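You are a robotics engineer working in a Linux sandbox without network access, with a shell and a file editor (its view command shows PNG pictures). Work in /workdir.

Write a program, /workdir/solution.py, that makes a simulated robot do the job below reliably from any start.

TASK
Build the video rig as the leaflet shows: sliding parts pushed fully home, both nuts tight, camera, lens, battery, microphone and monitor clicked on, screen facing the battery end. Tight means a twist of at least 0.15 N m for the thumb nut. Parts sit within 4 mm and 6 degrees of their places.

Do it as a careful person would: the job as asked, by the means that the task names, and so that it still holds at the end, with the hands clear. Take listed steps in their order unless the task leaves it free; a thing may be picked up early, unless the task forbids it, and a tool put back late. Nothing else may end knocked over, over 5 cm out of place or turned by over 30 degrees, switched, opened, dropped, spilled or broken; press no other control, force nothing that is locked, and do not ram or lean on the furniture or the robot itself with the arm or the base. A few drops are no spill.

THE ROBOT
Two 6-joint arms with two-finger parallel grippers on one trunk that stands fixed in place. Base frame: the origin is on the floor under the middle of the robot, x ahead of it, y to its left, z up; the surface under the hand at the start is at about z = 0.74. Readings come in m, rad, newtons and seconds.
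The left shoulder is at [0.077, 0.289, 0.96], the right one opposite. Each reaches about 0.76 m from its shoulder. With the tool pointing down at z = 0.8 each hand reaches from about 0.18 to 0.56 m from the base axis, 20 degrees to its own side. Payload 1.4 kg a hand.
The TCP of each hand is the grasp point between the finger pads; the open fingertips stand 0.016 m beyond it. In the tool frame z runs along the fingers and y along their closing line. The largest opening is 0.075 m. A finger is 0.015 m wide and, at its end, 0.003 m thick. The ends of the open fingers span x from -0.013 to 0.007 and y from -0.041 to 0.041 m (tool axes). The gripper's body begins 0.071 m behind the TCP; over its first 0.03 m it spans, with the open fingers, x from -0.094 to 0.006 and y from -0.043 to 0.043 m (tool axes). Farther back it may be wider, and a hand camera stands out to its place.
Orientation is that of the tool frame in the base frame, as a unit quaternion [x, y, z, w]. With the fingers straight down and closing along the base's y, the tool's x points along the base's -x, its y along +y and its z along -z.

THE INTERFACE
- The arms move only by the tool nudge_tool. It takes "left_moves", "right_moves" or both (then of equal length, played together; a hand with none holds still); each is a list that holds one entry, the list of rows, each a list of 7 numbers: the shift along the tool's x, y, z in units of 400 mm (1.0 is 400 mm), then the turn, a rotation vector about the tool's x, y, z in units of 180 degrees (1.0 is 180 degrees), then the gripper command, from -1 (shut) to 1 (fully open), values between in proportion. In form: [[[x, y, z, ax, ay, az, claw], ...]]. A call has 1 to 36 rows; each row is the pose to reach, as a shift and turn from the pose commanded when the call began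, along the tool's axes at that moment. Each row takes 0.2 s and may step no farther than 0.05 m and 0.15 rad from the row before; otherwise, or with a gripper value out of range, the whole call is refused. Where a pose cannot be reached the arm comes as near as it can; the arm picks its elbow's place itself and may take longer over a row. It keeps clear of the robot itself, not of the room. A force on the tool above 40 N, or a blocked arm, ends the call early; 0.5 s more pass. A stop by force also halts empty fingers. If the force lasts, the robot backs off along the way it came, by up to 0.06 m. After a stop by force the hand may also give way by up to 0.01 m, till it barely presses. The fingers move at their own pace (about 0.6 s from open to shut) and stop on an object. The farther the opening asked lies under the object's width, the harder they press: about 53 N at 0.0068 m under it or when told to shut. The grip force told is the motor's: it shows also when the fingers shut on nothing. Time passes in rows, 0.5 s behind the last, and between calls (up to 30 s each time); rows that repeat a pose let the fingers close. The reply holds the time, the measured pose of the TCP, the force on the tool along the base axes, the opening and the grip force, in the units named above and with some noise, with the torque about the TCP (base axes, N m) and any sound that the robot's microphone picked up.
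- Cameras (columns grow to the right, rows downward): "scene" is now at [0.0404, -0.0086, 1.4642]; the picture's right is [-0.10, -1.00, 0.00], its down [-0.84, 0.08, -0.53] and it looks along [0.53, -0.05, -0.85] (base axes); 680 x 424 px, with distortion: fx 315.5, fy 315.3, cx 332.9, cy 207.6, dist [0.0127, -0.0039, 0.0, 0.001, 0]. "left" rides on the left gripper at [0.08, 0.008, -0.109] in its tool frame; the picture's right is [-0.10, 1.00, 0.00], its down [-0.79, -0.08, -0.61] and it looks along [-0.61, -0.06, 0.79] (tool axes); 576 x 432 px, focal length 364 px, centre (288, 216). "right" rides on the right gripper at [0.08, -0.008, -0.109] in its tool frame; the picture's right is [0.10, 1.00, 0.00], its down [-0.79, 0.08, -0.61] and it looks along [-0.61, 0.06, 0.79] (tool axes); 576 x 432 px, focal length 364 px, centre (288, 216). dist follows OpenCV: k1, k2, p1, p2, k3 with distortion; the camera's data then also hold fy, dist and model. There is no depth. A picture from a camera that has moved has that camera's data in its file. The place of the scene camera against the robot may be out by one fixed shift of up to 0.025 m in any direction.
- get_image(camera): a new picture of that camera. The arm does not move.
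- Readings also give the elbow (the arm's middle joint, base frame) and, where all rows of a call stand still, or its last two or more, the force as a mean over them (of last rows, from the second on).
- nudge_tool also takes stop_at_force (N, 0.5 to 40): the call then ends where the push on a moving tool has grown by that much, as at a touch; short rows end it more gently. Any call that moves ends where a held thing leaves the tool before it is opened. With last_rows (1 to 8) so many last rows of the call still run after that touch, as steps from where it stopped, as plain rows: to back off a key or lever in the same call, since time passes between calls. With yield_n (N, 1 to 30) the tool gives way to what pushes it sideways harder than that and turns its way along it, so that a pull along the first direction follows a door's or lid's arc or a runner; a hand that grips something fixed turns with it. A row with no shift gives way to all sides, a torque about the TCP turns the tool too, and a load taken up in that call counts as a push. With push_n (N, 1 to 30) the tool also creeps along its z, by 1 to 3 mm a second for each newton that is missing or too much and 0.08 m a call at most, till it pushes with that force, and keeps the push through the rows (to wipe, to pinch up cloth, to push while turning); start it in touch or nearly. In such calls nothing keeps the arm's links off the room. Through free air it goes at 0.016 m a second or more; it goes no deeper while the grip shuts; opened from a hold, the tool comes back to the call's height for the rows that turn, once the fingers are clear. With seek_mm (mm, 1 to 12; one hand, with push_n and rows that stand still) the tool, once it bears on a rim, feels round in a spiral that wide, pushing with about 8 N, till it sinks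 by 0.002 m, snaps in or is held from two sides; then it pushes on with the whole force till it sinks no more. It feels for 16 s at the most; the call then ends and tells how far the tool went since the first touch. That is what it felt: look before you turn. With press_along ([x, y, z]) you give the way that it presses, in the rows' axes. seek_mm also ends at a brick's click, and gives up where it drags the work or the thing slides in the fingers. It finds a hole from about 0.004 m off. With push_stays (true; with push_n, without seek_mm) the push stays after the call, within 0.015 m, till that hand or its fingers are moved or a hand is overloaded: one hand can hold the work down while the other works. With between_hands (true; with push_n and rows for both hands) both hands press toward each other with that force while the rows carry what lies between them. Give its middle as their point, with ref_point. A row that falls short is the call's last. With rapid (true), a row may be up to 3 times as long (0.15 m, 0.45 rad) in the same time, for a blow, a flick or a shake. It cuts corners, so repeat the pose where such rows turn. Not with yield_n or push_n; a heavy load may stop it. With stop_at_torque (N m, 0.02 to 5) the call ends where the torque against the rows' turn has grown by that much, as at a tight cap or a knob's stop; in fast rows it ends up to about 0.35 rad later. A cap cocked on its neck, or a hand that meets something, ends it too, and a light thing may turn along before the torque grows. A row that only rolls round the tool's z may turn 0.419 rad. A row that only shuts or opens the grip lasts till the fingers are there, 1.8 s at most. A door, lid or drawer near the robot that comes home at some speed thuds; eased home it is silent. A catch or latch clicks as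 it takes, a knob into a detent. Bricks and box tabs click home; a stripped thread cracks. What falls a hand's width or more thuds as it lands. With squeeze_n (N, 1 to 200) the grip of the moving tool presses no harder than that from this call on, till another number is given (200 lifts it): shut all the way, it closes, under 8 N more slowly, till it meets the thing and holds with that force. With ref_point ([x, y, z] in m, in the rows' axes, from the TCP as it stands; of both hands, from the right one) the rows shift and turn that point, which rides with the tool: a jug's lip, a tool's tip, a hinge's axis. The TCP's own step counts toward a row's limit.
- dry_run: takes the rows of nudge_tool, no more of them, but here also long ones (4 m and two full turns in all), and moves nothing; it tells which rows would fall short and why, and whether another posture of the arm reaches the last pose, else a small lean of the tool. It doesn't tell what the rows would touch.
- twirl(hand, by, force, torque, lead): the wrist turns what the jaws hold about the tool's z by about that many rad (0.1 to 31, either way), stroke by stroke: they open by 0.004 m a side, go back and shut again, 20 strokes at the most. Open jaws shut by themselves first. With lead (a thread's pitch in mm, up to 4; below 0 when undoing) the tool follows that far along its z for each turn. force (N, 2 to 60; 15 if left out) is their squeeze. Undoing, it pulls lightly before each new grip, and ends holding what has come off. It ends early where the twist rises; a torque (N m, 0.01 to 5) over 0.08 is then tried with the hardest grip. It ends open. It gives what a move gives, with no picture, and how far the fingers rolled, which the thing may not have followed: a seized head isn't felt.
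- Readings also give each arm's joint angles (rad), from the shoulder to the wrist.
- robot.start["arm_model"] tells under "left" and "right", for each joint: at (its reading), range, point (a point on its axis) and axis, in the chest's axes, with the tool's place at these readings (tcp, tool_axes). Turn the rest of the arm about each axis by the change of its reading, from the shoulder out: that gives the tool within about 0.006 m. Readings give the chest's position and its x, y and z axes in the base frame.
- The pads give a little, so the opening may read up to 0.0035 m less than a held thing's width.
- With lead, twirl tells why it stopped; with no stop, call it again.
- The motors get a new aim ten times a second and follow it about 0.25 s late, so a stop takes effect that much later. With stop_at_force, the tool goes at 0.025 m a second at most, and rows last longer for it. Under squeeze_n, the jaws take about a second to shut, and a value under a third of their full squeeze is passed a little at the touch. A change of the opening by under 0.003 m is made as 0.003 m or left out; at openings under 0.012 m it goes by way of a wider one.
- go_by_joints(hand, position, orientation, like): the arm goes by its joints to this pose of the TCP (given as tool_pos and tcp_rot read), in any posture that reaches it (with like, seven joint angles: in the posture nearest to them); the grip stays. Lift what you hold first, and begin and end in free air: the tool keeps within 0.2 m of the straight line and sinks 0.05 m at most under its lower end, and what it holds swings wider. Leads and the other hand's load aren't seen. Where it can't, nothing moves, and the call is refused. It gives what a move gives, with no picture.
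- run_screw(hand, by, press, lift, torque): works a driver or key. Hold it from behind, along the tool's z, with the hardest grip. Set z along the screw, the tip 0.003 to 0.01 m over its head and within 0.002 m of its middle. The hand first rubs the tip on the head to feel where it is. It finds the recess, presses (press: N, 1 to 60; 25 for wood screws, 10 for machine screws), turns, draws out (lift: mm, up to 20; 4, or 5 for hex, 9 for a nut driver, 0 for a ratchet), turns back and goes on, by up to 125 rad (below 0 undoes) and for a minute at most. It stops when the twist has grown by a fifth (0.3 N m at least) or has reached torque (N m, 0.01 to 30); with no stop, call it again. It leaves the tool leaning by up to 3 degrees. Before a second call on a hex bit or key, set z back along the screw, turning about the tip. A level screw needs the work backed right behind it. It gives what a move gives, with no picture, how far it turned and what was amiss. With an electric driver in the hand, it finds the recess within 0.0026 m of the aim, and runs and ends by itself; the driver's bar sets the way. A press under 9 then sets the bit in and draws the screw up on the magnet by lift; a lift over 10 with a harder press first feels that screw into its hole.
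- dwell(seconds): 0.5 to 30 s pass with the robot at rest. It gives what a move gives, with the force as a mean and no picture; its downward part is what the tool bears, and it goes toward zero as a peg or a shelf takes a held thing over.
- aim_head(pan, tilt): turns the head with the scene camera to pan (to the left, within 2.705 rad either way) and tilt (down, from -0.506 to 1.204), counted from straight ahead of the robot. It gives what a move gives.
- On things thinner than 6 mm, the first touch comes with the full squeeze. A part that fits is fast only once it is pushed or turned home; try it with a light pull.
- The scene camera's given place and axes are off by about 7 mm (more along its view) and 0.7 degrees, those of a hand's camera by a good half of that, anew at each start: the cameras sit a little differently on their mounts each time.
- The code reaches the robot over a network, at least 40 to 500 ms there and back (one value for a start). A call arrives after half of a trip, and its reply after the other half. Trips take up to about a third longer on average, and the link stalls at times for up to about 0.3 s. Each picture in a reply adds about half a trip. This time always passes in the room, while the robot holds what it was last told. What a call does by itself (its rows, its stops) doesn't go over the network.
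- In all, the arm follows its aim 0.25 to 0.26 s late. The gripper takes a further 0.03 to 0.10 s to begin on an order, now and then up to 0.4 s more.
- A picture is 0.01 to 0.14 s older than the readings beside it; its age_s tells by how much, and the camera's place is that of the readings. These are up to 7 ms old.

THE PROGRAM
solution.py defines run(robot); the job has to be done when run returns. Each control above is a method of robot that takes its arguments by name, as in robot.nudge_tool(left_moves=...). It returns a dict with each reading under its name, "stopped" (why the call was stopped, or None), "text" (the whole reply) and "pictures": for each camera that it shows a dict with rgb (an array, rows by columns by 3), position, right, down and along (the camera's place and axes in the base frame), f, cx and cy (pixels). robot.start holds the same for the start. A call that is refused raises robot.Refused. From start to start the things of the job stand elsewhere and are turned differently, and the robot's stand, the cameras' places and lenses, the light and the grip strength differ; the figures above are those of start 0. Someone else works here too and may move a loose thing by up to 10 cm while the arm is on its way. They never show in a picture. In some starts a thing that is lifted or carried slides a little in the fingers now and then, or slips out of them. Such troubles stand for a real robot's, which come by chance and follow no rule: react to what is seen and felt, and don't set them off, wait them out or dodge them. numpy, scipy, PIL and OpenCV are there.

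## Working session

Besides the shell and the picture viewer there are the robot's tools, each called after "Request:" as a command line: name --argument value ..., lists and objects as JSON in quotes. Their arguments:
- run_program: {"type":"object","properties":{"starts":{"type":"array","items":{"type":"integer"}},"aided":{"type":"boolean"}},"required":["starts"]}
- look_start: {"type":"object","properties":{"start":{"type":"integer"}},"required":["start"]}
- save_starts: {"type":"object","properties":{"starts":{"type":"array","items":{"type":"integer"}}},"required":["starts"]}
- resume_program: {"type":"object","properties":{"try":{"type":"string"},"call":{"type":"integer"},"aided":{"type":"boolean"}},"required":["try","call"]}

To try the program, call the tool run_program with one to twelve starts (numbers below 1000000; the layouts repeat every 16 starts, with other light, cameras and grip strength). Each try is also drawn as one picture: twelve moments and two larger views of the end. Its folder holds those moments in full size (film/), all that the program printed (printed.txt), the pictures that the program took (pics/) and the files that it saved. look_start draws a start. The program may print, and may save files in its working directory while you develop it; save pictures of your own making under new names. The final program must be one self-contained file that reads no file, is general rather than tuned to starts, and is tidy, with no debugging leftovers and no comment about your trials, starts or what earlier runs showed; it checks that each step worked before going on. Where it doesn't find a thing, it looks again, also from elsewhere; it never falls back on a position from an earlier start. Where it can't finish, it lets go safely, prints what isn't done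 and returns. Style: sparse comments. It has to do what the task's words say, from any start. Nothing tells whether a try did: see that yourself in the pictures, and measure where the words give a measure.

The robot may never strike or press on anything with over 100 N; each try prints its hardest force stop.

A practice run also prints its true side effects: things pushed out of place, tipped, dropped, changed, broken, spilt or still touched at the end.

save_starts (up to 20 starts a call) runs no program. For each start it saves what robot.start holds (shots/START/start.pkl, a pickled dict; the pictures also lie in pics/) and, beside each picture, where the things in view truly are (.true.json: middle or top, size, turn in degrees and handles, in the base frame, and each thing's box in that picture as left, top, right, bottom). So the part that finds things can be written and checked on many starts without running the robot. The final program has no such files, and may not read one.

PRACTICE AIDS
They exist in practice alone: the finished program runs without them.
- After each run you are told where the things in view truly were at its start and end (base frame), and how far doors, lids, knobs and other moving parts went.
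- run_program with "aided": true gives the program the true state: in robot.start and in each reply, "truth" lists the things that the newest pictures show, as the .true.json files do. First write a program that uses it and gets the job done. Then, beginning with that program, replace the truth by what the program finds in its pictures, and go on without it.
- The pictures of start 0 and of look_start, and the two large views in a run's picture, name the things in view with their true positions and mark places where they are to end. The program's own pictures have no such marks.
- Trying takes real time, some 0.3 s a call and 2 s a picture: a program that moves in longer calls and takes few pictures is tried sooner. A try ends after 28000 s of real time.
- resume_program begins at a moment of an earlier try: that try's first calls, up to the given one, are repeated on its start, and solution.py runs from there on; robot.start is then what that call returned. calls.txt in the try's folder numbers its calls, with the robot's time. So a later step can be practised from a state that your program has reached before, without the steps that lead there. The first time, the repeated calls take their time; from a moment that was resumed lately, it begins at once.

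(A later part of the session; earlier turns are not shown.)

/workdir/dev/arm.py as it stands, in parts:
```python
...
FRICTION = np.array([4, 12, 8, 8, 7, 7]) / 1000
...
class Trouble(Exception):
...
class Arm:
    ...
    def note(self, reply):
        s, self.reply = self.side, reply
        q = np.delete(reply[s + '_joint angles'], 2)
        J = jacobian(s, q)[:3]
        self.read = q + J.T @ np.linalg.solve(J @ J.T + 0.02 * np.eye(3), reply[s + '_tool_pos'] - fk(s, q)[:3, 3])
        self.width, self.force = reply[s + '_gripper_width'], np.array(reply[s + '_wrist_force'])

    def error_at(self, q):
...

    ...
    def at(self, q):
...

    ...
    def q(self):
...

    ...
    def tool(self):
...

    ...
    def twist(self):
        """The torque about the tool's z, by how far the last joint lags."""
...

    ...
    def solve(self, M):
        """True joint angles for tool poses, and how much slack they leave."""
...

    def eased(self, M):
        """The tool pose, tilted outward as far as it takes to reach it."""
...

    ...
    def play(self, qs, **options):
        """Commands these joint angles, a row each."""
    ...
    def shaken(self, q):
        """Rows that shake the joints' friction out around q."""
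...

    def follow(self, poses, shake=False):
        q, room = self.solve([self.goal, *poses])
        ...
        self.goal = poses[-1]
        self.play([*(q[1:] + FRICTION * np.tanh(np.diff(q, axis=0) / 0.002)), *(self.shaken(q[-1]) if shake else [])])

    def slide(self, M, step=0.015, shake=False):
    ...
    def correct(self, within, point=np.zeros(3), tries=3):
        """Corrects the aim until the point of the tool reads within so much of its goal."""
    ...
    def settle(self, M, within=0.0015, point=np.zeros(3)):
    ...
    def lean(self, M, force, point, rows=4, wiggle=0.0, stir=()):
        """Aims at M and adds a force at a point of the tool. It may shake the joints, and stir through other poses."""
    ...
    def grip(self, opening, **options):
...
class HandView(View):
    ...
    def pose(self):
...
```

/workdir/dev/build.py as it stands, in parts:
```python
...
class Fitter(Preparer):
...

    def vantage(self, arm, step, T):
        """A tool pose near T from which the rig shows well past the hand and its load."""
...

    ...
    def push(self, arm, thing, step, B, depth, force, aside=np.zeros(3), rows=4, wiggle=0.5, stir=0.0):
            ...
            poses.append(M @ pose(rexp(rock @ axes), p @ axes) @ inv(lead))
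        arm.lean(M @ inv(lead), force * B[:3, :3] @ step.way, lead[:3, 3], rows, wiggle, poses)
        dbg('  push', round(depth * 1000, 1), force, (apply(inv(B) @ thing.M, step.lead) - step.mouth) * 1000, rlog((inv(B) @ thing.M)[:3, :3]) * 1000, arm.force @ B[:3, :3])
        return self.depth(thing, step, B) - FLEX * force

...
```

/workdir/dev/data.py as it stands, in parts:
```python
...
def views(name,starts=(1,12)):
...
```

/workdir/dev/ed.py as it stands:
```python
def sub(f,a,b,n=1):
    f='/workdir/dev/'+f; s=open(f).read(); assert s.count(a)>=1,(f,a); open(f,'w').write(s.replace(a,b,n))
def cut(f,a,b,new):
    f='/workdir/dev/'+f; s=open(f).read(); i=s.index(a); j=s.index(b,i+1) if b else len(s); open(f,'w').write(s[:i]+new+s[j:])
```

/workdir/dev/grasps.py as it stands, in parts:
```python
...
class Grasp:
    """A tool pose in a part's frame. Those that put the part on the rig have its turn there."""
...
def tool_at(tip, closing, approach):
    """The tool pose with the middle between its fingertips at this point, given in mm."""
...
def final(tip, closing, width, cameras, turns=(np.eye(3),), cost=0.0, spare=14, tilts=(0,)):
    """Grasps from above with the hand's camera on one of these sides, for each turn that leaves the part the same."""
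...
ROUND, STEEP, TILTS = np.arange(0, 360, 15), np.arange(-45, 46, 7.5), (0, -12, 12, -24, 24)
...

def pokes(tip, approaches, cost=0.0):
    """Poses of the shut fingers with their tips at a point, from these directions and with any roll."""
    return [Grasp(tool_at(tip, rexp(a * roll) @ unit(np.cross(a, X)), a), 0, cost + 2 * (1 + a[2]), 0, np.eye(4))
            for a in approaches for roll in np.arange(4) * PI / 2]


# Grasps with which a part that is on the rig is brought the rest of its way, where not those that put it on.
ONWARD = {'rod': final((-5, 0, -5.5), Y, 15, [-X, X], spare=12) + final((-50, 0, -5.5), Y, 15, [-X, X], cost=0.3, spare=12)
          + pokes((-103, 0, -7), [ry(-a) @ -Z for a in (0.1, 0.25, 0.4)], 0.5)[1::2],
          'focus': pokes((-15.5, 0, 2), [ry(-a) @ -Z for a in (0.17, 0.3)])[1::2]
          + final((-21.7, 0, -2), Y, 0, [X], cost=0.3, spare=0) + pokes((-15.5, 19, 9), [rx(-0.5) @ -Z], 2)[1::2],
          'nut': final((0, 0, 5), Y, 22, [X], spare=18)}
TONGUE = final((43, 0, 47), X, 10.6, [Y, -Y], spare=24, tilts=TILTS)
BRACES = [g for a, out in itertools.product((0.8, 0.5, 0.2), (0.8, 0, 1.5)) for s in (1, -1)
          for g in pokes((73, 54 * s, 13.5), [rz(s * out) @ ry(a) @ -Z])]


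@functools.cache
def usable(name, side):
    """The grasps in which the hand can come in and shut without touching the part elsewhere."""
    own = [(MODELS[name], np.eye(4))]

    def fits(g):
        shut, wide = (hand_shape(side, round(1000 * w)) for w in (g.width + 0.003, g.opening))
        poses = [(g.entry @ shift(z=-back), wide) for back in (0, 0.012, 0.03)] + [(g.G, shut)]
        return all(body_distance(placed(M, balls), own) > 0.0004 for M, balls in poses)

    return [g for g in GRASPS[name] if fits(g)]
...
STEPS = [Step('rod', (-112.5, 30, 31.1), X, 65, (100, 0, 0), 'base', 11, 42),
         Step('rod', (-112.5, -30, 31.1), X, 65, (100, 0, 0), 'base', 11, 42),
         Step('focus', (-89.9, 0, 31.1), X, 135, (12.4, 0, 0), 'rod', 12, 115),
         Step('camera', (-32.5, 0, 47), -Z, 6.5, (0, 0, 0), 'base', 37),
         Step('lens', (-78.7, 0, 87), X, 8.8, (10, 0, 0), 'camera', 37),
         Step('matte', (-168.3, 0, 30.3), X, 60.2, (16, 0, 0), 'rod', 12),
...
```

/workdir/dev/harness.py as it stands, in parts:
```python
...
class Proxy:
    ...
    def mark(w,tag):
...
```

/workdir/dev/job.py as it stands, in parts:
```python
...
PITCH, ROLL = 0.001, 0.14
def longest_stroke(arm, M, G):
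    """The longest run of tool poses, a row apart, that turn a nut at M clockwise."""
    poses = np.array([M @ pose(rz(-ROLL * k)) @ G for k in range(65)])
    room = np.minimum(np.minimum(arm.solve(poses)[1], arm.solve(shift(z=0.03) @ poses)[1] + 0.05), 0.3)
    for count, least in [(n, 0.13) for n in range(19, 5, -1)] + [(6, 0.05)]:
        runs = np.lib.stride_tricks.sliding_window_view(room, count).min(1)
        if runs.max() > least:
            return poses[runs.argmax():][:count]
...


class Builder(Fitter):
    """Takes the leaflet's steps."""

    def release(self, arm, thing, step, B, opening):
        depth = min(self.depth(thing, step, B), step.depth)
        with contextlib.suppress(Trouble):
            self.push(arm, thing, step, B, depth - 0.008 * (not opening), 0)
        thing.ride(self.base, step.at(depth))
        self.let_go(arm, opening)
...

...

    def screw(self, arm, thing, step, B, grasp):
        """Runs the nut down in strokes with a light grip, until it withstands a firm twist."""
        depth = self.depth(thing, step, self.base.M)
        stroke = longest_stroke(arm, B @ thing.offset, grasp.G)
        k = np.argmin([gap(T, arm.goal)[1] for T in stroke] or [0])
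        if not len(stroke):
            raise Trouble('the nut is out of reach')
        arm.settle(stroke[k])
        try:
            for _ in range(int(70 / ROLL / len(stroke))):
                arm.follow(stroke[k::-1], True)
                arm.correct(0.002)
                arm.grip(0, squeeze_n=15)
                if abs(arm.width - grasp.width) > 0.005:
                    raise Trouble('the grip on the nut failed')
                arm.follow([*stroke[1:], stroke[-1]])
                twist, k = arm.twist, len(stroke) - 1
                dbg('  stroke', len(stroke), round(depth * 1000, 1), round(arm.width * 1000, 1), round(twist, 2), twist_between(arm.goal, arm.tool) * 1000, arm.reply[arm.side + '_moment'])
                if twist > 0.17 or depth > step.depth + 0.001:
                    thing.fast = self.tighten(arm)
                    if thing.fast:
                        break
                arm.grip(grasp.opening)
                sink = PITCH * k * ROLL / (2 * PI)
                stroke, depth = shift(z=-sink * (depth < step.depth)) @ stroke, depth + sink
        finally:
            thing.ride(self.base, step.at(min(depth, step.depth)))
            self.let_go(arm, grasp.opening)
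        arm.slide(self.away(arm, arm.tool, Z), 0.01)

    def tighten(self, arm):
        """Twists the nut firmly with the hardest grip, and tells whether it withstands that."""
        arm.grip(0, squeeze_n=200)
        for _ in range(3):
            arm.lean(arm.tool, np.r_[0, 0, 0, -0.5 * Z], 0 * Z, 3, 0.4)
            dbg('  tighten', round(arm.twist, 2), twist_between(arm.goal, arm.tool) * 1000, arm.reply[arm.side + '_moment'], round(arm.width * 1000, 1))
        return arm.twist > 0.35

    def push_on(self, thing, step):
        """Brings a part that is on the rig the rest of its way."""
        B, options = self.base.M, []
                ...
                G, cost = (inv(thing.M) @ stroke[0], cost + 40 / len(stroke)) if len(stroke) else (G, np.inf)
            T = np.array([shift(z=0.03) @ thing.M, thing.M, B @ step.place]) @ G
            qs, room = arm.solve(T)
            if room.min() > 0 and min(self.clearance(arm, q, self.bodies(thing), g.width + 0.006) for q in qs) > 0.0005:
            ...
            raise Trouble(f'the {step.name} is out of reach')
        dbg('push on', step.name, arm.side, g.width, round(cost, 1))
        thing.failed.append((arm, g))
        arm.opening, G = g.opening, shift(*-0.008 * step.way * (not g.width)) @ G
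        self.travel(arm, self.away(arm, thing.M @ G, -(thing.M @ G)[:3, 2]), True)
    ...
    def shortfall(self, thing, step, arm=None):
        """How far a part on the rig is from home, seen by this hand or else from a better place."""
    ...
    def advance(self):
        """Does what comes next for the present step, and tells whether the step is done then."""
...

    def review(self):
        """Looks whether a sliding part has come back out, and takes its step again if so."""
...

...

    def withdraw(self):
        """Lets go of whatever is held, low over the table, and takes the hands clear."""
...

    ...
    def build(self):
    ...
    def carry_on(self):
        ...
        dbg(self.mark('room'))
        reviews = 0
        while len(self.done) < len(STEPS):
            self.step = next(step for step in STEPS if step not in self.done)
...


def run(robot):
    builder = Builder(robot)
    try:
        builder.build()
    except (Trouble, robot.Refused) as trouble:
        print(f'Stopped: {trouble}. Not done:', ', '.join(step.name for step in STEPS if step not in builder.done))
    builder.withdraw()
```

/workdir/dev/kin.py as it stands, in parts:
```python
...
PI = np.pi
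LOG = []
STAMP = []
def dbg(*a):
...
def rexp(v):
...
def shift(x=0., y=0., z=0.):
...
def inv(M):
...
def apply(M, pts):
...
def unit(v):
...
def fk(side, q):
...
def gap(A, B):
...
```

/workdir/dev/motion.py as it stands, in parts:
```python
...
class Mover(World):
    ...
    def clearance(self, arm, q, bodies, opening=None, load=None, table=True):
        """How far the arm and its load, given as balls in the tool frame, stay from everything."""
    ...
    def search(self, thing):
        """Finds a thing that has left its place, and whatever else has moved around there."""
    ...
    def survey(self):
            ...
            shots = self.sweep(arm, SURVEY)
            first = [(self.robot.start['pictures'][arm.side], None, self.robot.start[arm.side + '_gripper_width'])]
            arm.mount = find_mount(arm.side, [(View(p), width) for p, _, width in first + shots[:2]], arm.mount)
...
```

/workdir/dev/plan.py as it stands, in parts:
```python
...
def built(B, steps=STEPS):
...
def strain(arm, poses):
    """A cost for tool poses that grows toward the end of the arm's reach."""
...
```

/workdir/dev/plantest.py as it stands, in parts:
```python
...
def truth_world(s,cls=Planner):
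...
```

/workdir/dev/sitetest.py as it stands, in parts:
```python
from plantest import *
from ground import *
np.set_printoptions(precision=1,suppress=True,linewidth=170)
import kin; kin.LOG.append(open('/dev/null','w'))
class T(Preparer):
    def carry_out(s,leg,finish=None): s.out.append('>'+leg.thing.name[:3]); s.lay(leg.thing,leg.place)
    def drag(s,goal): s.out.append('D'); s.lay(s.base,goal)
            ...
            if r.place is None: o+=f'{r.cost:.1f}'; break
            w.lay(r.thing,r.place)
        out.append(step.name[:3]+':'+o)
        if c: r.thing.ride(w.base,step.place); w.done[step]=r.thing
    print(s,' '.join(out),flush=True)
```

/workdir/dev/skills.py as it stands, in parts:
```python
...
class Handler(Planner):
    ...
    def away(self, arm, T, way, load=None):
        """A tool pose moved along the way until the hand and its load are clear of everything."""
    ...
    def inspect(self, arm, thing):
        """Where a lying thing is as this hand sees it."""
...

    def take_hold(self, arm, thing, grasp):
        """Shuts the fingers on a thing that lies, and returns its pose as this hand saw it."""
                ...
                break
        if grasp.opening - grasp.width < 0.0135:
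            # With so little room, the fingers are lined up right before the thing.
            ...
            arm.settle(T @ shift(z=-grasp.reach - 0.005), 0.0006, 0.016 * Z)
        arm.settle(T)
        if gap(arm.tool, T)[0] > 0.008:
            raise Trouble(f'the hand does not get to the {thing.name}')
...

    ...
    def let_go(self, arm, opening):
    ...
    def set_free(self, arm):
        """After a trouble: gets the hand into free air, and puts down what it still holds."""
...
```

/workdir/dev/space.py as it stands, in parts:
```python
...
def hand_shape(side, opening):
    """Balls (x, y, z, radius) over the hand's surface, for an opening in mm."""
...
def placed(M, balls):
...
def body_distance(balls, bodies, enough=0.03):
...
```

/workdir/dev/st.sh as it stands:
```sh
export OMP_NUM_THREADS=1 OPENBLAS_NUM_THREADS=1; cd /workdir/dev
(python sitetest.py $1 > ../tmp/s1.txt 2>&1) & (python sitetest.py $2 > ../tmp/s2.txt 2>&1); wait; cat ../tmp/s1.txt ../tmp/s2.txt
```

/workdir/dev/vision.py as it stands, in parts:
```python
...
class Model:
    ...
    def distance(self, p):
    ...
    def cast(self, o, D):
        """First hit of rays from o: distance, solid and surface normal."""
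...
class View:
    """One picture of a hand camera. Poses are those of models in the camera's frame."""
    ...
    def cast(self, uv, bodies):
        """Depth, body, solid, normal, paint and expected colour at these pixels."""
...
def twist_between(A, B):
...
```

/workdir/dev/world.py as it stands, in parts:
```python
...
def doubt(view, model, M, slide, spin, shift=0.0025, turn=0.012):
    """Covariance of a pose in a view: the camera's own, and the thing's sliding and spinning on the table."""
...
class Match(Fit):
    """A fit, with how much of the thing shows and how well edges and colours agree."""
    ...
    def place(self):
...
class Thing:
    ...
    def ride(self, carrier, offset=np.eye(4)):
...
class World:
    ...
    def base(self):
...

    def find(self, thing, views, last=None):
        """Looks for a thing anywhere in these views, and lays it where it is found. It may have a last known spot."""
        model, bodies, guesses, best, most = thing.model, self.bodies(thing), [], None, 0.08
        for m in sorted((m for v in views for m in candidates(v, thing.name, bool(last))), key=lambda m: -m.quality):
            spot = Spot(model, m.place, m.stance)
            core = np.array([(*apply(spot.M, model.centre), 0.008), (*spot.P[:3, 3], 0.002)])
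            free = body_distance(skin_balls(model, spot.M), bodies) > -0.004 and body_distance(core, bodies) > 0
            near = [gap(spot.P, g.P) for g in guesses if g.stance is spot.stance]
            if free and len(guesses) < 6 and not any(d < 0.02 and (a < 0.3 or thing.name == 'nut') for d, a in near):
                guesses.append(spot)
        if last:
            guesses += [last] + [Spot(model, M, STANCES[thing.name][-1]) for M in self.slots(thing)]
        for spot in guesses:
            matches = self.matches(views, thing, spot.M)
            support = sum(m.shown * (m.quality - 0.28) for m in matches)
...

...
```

```bash
cd /workdir/dev; cat > /tmp/e3.py <<'EOF'
import sys; sys.path.insert(0,'/workdir/dev')
from ed import *
cut('skills.py',"        if grasp.opening - grasp.width < 0.0135:","        arm.settle(T)\n","""        if grasp.opening - grasp.width < 0.008:
            # With so little room, the fingertips are lined up right before the thing.
            points = apply(inv(grasp.entry), thing.model.skin)
            before = shift(z=points[np.abs(points[:, 0]) < 0.012, 2].min() - 0.021)
            arm.settle(T @ before)
            T = self.inspect(arm, thing) @ grasp.entry
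            arm.settle(T @ before, 0.0006, 0.016 * Z)
            arm.slide(T @ before @ shift(z=0.014), 0.003, True)
""")
cut('grasps.py',"def pokes(","TONGUE =",'''def pokes(tip, approaches, cost=0.0):
    """Poses of the shut fingers with their tips at a point, from these directions and with any roll."""
    return [Grasp(tool_at(tip, rexp(a * roll) @ unit(np.cross(a, X)), a), 0, cost + 2 * (1 + a[2]), 0, np.eye(4))
            for a in approaches for roll in np.arange(4) * PI / 2]


def prods(name, tip, tilts, leans=(0,), cost=0.0):
    """Pokes that just touch the front of a sliding part near a point, best with the flat of a finger."""
    found, own, hand = [], [(MODELS[name], np.eye(4))], hand_shape('left', 0)
    for g in pokes(tip, [rx(lean) @ ry(-tilt) @ -Z for tilt in tilts for lean in leans], cost):
        poses = (shift(-back) @ g.G for back in np.arange(0, 0.012, 0.0005))
        G = next((G for G in poses if body_distance(placed(G, hand), own) > 0), g.G)
        if body_distance(placed(G, hand[hand[:, 2] < -0.02]), own) > 0.002 and G is not g.G:
            found.append(Grasp(G, 0, g.cost + 0.5 * abs(G[0, 0]), 0, np.eye(4)))
    return found


# Grasps with which a part that is on the rig is brought the rest of its way, where not those that put it on.
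ONWARD = {'rod': final((-5, 0, -5.5), Y, 15, [-X, X], spare=12) + final((-50, 0, -5.5), Y, 15, [-X, X], cost=0.3, spare=12)
          + prods('rod', (-100, 0, -7), (0.1, 0.25, 0.4, 0.55), (-0.3, 0, 0.3), 0.5),
          'focus': prods('focus', (-12.4, 0, 2), (0, 0.17, 0.3), (-0.2, 0, 0.2))
          + prods('focus', (-12.4, 17, 5), (0.1, 0.2, 0.3), (-0.75, -0.9, -1.05), 1)
          + prods('focus', (-12.4, 33, 9.5), (0.1, 0.2, 0.3), (-0.45, -0.6, -0.75, -0.9), 2),
          'matte': prods('matte', (-24, 0, 8), (0.1, 0.25, 0.4, 0.55, 0.7), (-0.3, 0, 0.3))
          + final((-4, 0, 83), X, 40, [Y, -Y], cost=1, tilts=TILTS),
          'nut': final((0, 0, 5), Y, 22, [X], spare=18)}
''')
sub('build.py',"""        arm.lean(M @ inv(lead), force * B[:3, :3] @ step.way, lead[:3, 3], rows, wiggle, poses)
""","""        # The filter holds the matte box home while it goes in.
        load = force * step.way + 4 * X * (step.name == 'filter' and force > 0 and depth > 0.01)
        arm.lean(M @ inv(lead), B[:3, :3] @ load, lead[:3, 3], rows, wiggle, poses)
""")
sub('build.py',"    def vantage(self, arm, step, T):",'''    def find(self, thing, views, last=None):
        """With parts on it, the base is looked for as the rig, and only around its last spot."""
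        if thing is not self.base or not self.done:
            return super().find(thing, views, last)
        model, matches = self.rig(), []
        for view, (x, y, yaw) in itertools.product(views[-3:], RNG.normal(size=(30, 3)) * [0.04, 0.04, 0.2]):
            M = inv(view.pose) @ last.M @ pose(rz(yaw), (x, y, 0))
            matches.append(Match(view, model, M, doubt(view, model, M, 0.012, 0.1), self.bodies(view=view)))
        best = max(matches, key=lambda m: m.quality * min(m.shown, 0.6))
        if best.quality * min(best.shown, 0.6) > 0.16:
            self.lay(thing, best.place)
        return thing.known

    def vantage(self, arm, step, T):''')
cut('job.py',"    room = np.minimum(np.minimum(arm.solve(poses)","        runs = np.lib","""    room = np.minimum(arm.solve(poses)[1], 0.3)
    for count in range(19, 5, -1):
""")
sub('job.py',"if runs.max() > least:","if runs.max() > max(0.006 * count, 0.05):")
cut('job.py',"    def screw(self","    def push_on(",'''    def screw(self, arm, thing, step, B, grasp):
        """Runs the nut down in strokes with a light grip, until it withstands a firm twist."""
        depth = self.depth(thing, step, self.base.M)
        stroke = longest_stroke(arm, B @ thing.offset, grasp.G)
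        if not len(stroke):
            raise Trouble('the nut is out of reach')

        def regrip(k, squeeze):
            here = np.argmin([gap(T, arm.goal)[1] for T in stroke])
            arm.grip(grasp.opening)
            arm.follow(stroke[np.linspace(here, k, abs(here - k) + 1).round().astype(int)], True)
            arm.correct(0.002)
            arm.grip(0, squeeze_n=squeeze)
            if abs(arm.width - grasp.width) > 0.005:
                raise Trouble('the grip on the nut failed')

        arm.settle(min(stroke, key=lambda T: gap(T, arm.goal)[1]))
        try:
            stiff = False
            for _ in range(int(80 / ROLL / len(stroke))):
                stiff = stiff or depth > step.depth - 0.0003
                regrip(0, 200 if stiff else 15)
                if stiff and self.tighten(arm):
                    regrip(4, 200)
                    thing.fast = self.tighten(arm)
                    if thing.fast:
                        break
                    regrip(0, 15)
                stiff = True
                # The fingers ride over a nut that has come to its seat, which may stop the call.
                with contextlib.suppress(Trouble):
                    arm.follow([*stroke[1:], stroke[-1]], squeeze_n=15)
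                    stiff = arm.twist > 0.27
                dbg('  stroke', len(stroke), round(depth * 1000, 1), round(arm.width * 1000, 1), round(arm.twist, 2), stiff, twist_between(arm.goal, arm.tool) * 1000, arm.reply[arm.side + '_moment'])
                sink = PITCH * (len(stroke) - 2.5) * ROLL / (2 * PI)
                stroke, depth = shift(z=-sink * (depth < step.depth)) @ stroke, depth + sink
        finally:
            thing.ride(self.base, step.at(min(depth, step.depth)))
            self.let_go(arm, grasp.opening)
        arm.slide(self.away(arm, arm.tool, Z), 0.01)

    def tighten(self, arm):
        """Twists the nut lightly and then firmly, and tells whether the wrist has to bear more for it."""
        twists = []
        for torque in (0.25, 0.7, 0.7):
            arm.lean(arm.tool, np.r_[0, 0, 0, -torque * Z], 0 * Z, 2)
            twists.append(arm.twist)
            dbg('  tighten', torque, round(arm.twist, 2), twist_between(arm.goal, arm.tool) * 1000, arm.reply[arm.side + '_moment'], round(arm.width * 1000, 1))
            if twists[1:] and np.mean(twists[1:]) < twists[0] + 0.07:
                return False
        return True

''')
sub('job.py',"""            T = np.array([shift(z=0.03) @ thing.M, thing.M, B @ step.place]) @ G
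""","""            T = np.array([arm.eased(thing.M @ G @ shift(z=-0.035)), thing.M @ G, B @ step.place @ G])
""")
cut('job.py',"    def review(self):","    def withdraw(self):",'''    def review(self, anyway=()):
        """Pushes the sliding parts home again that have crept out, and the named ones anyway."""
        for step, thing in [(s, self.done[s]) for s in STEPS if s in self.done and s.way is X and not s.clicks]:
            def check():
                return step.name not in anyway and self.shortfall(thing, step) < 0.0015 or self.advance()

            self.step = step
            del self.done[step]
            self.unsure.add(step)
            with contextlib.suppress(Trouble, self.robot.Refused):
                self.persist(check, 2)
                self.unsure.remove(step)
            thing.ride(self.base, step.place)
            self.done[step] = thing

    def persist(self, action, patience=12):
        """Repeats an action until it tells that it is done, and gets out of so many troubles on the way."""
        for thing in self.things:
            thing.trusted = False
        for _ in range(50):
            try:
                for arm in self.arms:
                    if self.caught and not arm.parked:
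                        self.set_free(arm)
                self.caught = False
                for thing in self.things:
                    if thing.astray:
                        self.search(thing)
                if action():
                    return
            except (Trouble, self.robot.Refused) as trouble:
                dbg('TROUBLE', trouble)
                patience, self.caught = patience - 1, True
                if patience < 0 or isinstance(trouble, Hopeless):
                    raise
        raise Trouble('it takes too many tries')

''')
cut('job.py',"        reviews = 0\n","\n\ndef run(robot):",'''        for step in [s for s in STEPS if s not in self.done]:
            self.step = step
            self.persist(self.advance)
            dbg(self.mark(step.name))
            if step.name in ('focus', 'filter'):
                self.review()
        self.review(('rod', 'matte'))
        dbg(self.mark('end'))
''')
sub('job.py','''    """Takes the leaflet's steps."""

''','''    """Takes the leaflet's steps."""

    def __init__(self, robot):
        super().__init__(robot)
        self.caught, self.unsure = False, set()

''')
cut('job.py',"def run(robot):",None,'''def run(robot):
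    builder = Builder(robot)
    try:
        builder.build()
    except Exception as trouble:
        print(f'Stopped: {trouble}.')
    builder.withdraw()
    undone = [step.name for step in STEPS if step not in builder.done or step in builder.unsure]
    print('Not done: ' + ', '.join(undone) if undone else 'The rig is built.')
''')
sub('arm.py',"def follow(self, poses, shake=False):","def follow(self, poses, shake=False, **options):")
sub('arm.py',"""        self.play([*(q[1:] + FRICTION * np.tanh(np.diff(q, axis=0) / 0.002)), *(self.shaken(q[-1]) if shake else [])])""",
"""        ahead = q[1:] + FRICTION * np.tanh(np.diff(q, axis=0) / 0.002)
        self.play([*ahead, *(self.shaken(q[-1]) if shake else [])], **options)""")
EOF
python /tmp/e3.py; export OMP_NUM_THREADS=1 OPENBLAS_NUM_THREADS=1; cat > /tmp/t.py <<'EOF'
import sys,time; sys.path.insert(0,'/workdir/dev')
t0=time.time()
from job import *
print(time.time()-t0)
for name in ('rod','focus','matte'):
    st=[s for s in STEPS if s.name==name][0]
    for upto in (STEPS.index(st)+1,8,13):
        rig=[(MODELS['base'],np.eye(4))]+[(MODELS[s.name],s.place) for s in STEPS[:upto] if s is not st]
        ok=[g for g in ONWARD[name] if body_distance(placed(st.place@g.G,hand_shape('left',round(g.width*1000+6))),rig)>0.0005]
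        print(name,upto,len(ONWARD[name]),len(ok),sorted({(round(g.G[0,2],1).item(),round(g.G[1,2],1).item(),'xyz'[np.abs(g.G[:3,0]).argmax()]) for g in ok if not g.width}) if upto!=8 else '')
EOF
python /tmp/t.py; cat st.sh plantest.py
```

```text
1.7033183574676514
rod 1 51 51 [(0.1, -0.3, 'x'), (0.1, -0.3, 'y'), (0.1, 0.0, 'x'), (0.1, 0.0, 'y'), (0.1, 0.3, 'x'), (0.1, 0.3, 'y'), (0.2, -0.3, 'x'), (0.2, -0.3, 'y'), (0.2, 0.0, 'x'), (0.2, 0.0, 'y'), (0.2, 0.3, 'x'), (0.2, 0.3, 'y'), (0.4, -0.3, 'x'), (0.4, -0.3, 'y'), (0.4, 0.0, 'x'), (0.4, 0.0, 'y'), (0.4, 0.3, 'x'), (0.4, 0.3, 'y'), (0.5, -0.3, 'x'), (0.5, -0.3, 'y'), (0.5, 0.0, 'x'), (0.5, 0.0, 'y'), (0.5, 0.3, 'x'), (0.5, 0.3, 'y')]
rod 8 51 29 
rod 13 51 26 [(0.1, -0.3, 'x'), (0.2, -0.3, 'x'), (0.2, -0.3, 'y'), (0.2, 0.0, 'y'), (0.2, 0.3, 'y'), (0.4, -0.3, 'x'), (0.4, -0.3, 'y'), (0.4, 0.0, 'x'), (0.4, 0.0, 'y'), (0.4, 0.3, 'x'), (0.4, 0.3, 'y'), (0.5, -0.3, 'x'), (0.5, -0.3, 'y'), (0.5, 0.0, 'x'), (0.5, 0.0, 'y'), (0.5, 0.3, 'x'), (0.5, 0.3, 'y')]
focus 3 111 70 [(0.0, -0.2, 'x'), (0.0, -0.2, 'y'), (0.0, 0.0, 'x'), (0.0, 0.0, 'y'), (0.0, 0.2, 'x'), (0.0, 0.2, 'y'), (0.1, -0.8, 'x'), (0.1, -0.8, 'z'), (0.1, -0.7, 'x'), (0.1, -0.7, 'y'), (0.1, -0.6, 'x'), (0.1, -0.6, 'y'), (0.1, -0.4, 'x'), (0.1, -0.4, 'y'), (0.2, -0.8, 'z'), (0.2, -0.7, 'x'), (0.2, -0.7, 'y'), (0.2, -0.6, 'x'), (0.2, -0.6, 'y'), (0.2, -0.4, 'x'), (0.2, -0.4, 'y'), (0.2, -0.2, 'x'), (0.2, -0.2, 'y'), (0.2, 0.0, 'x'), (0.2, 0.0, 'y'), (0.2, 0.2, 'x'), (0.2, 0.2, 'y'), (0.3, -0.7, 'x'), (0.3, -0.5, 'x'), (0.3, -0.4, 'x'), (0.3, -0.4, 'y'), (0.3, -0.2, 'x'), (0.3, -0.2, 'y'), (0.3, 0.0, 'x'), (0.3, 0.0, 'y'), (0.3, 0.2, 'x'), (0.3, 0.2, 'y')]
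focus 8 111 24 
focus 13 111 20 [(0.1, -0.8, 'x'), (0.1, -0.8, 'z'), (0.1, -0.7, 'x'), (0.1, -0.7, 'y'), (0.1, -0.6, 'x'), (0.1, -0.6, 'y'), (0.1, -0.4, 'x'), (0.1, -0.4, 'y'), (0.2, -0.8, 'z'), (0.2, -0.7, 'x'), (0.2, -0.7, 'y'), (0.2, -0.6, 'x'), (0.2, -0.6, 'y'), (0.2, -0.4, 'x'), (0.3, -0.7, 'x'), (0.3, -0.5, 'x'), (0.3, -0.4, 'x')]
matte 6 39 39 [(0.1, -0.3, 'x'), (0.1, 0.0, 'x'), (0.1, 0.3, 'x'), (0.2, -0.3, 'x'), (0.2, 0.0, 'x'), (0.2, 0.3, 'x'), (0.4, -0.3, 'x'), (0.4, 0.0, 'x'), (0.4, 0.0, 'y'), (0.4, 0.3, 'x'), (0.5, -0.3, 'x'), (0.5, -0.3, 'y'), (0.5, 0.0, 'x'), (0.5, 0.0, 'y'), (0.5, 0.3, 'x'), (0.5, 0.3, 'y'), (0.6, -0.2, 'x'), (0.6, -0.2, 'y'), (0.6, 0.0, 'x'), (0.6, 0.0, 'y'), (0.6, 0.2, 'x'), (0.6, 0.2, 'y')]
matte 8 39 39 
matte 13 39 26 [(0.1, 0.3, 'x'), (0.2, -0.3, 'x'), (0.2, 0.3, 'x'), (0.4, -0.3, 'x'), (0.4, 0.0, 'x'), (0.4, 0.0, 'y'), (0.4, 0.3, 'x'), (0.5, -0.3, 'x'), (0.5, -0.3, 'y'), (0.5, 0.0, 'x'), (0.5, 0.0, 'y'), (0.5, 0.3, 'x'), (0.5, 0.3, 'y'), (0.6, -0.2, 'x'), (0.6, -0.2, 'y'), (0.6, 0.0, 'x'), (0.6, 0.0, 'y'), (0.6, 0.2, 'x'), (0.6, 0.2, 'y')]
export OMP_NUM_THREADS=1 OPENBLAS_NUM_THREADS=1; cd /workdir/dev
(python sitetest.py $1 > ../tmp/s1.txt 2>&1) & (python sitetest.py $2 > ../tmp/s2.txt 2>&1); wait; cat ../tmp/s1.txt ../tmp/s2.txt
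import sys; sys.path.insert(0,'/workdir/dev')
from plan import *
from data import NAMES,true_pose,truths
import pickle,time
class Fake:
    def __init__(s,start): s.start=start
def truth_world(s,cls=Planner):
    w=cls(Fake(pickle.load(open(f'/workdir/shots/{s}/start.pkl','rb'))))
    for n,M in pickle.load(open('/workdir/dev/truths16.pkl','rb'))[s]:
        th=Thing(n); w.things.append(th); w.lay(th,M)
    w.table,w.leaflet,_=pickle.load(open(f'/workdir/tmp/map{s}.pkl','rb'))
    return w
if __name__=='__main__':
  print({n:len(usable(n,'left')) for n in GRASPS})
  for s in map(int,sys.argv[1:]):
    w=truth_world(s); B=on_table(0.36,-0.03,-PI/2); out=[]; t0=time.time()
    w.things=[t for t in w.things if t.name!='base']; keep=outline(lanes(B)); w.site=B
    for step in STEPS:
        c=w.all(step.name)
        if not c: continue
        c.sort(key=lambda t:w.plan(t,step,keep)[0]); r=w.plan(c[0],step,keep)
        out.append(step.name[:3]+':'+('FAIL' if r.arm is None else ''.join(a.side[0] for p,a,g,M in w.path[::2])+('*' if r.grasp.skewed else '')+('' if r.thing is c[0] else '['+r.thing.name+']')+f'/{r[0]:.1f}'))
        w.things.remove(c[0])
    print(s,round(time.time()-t0),' '.join(out),flush=True)
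```

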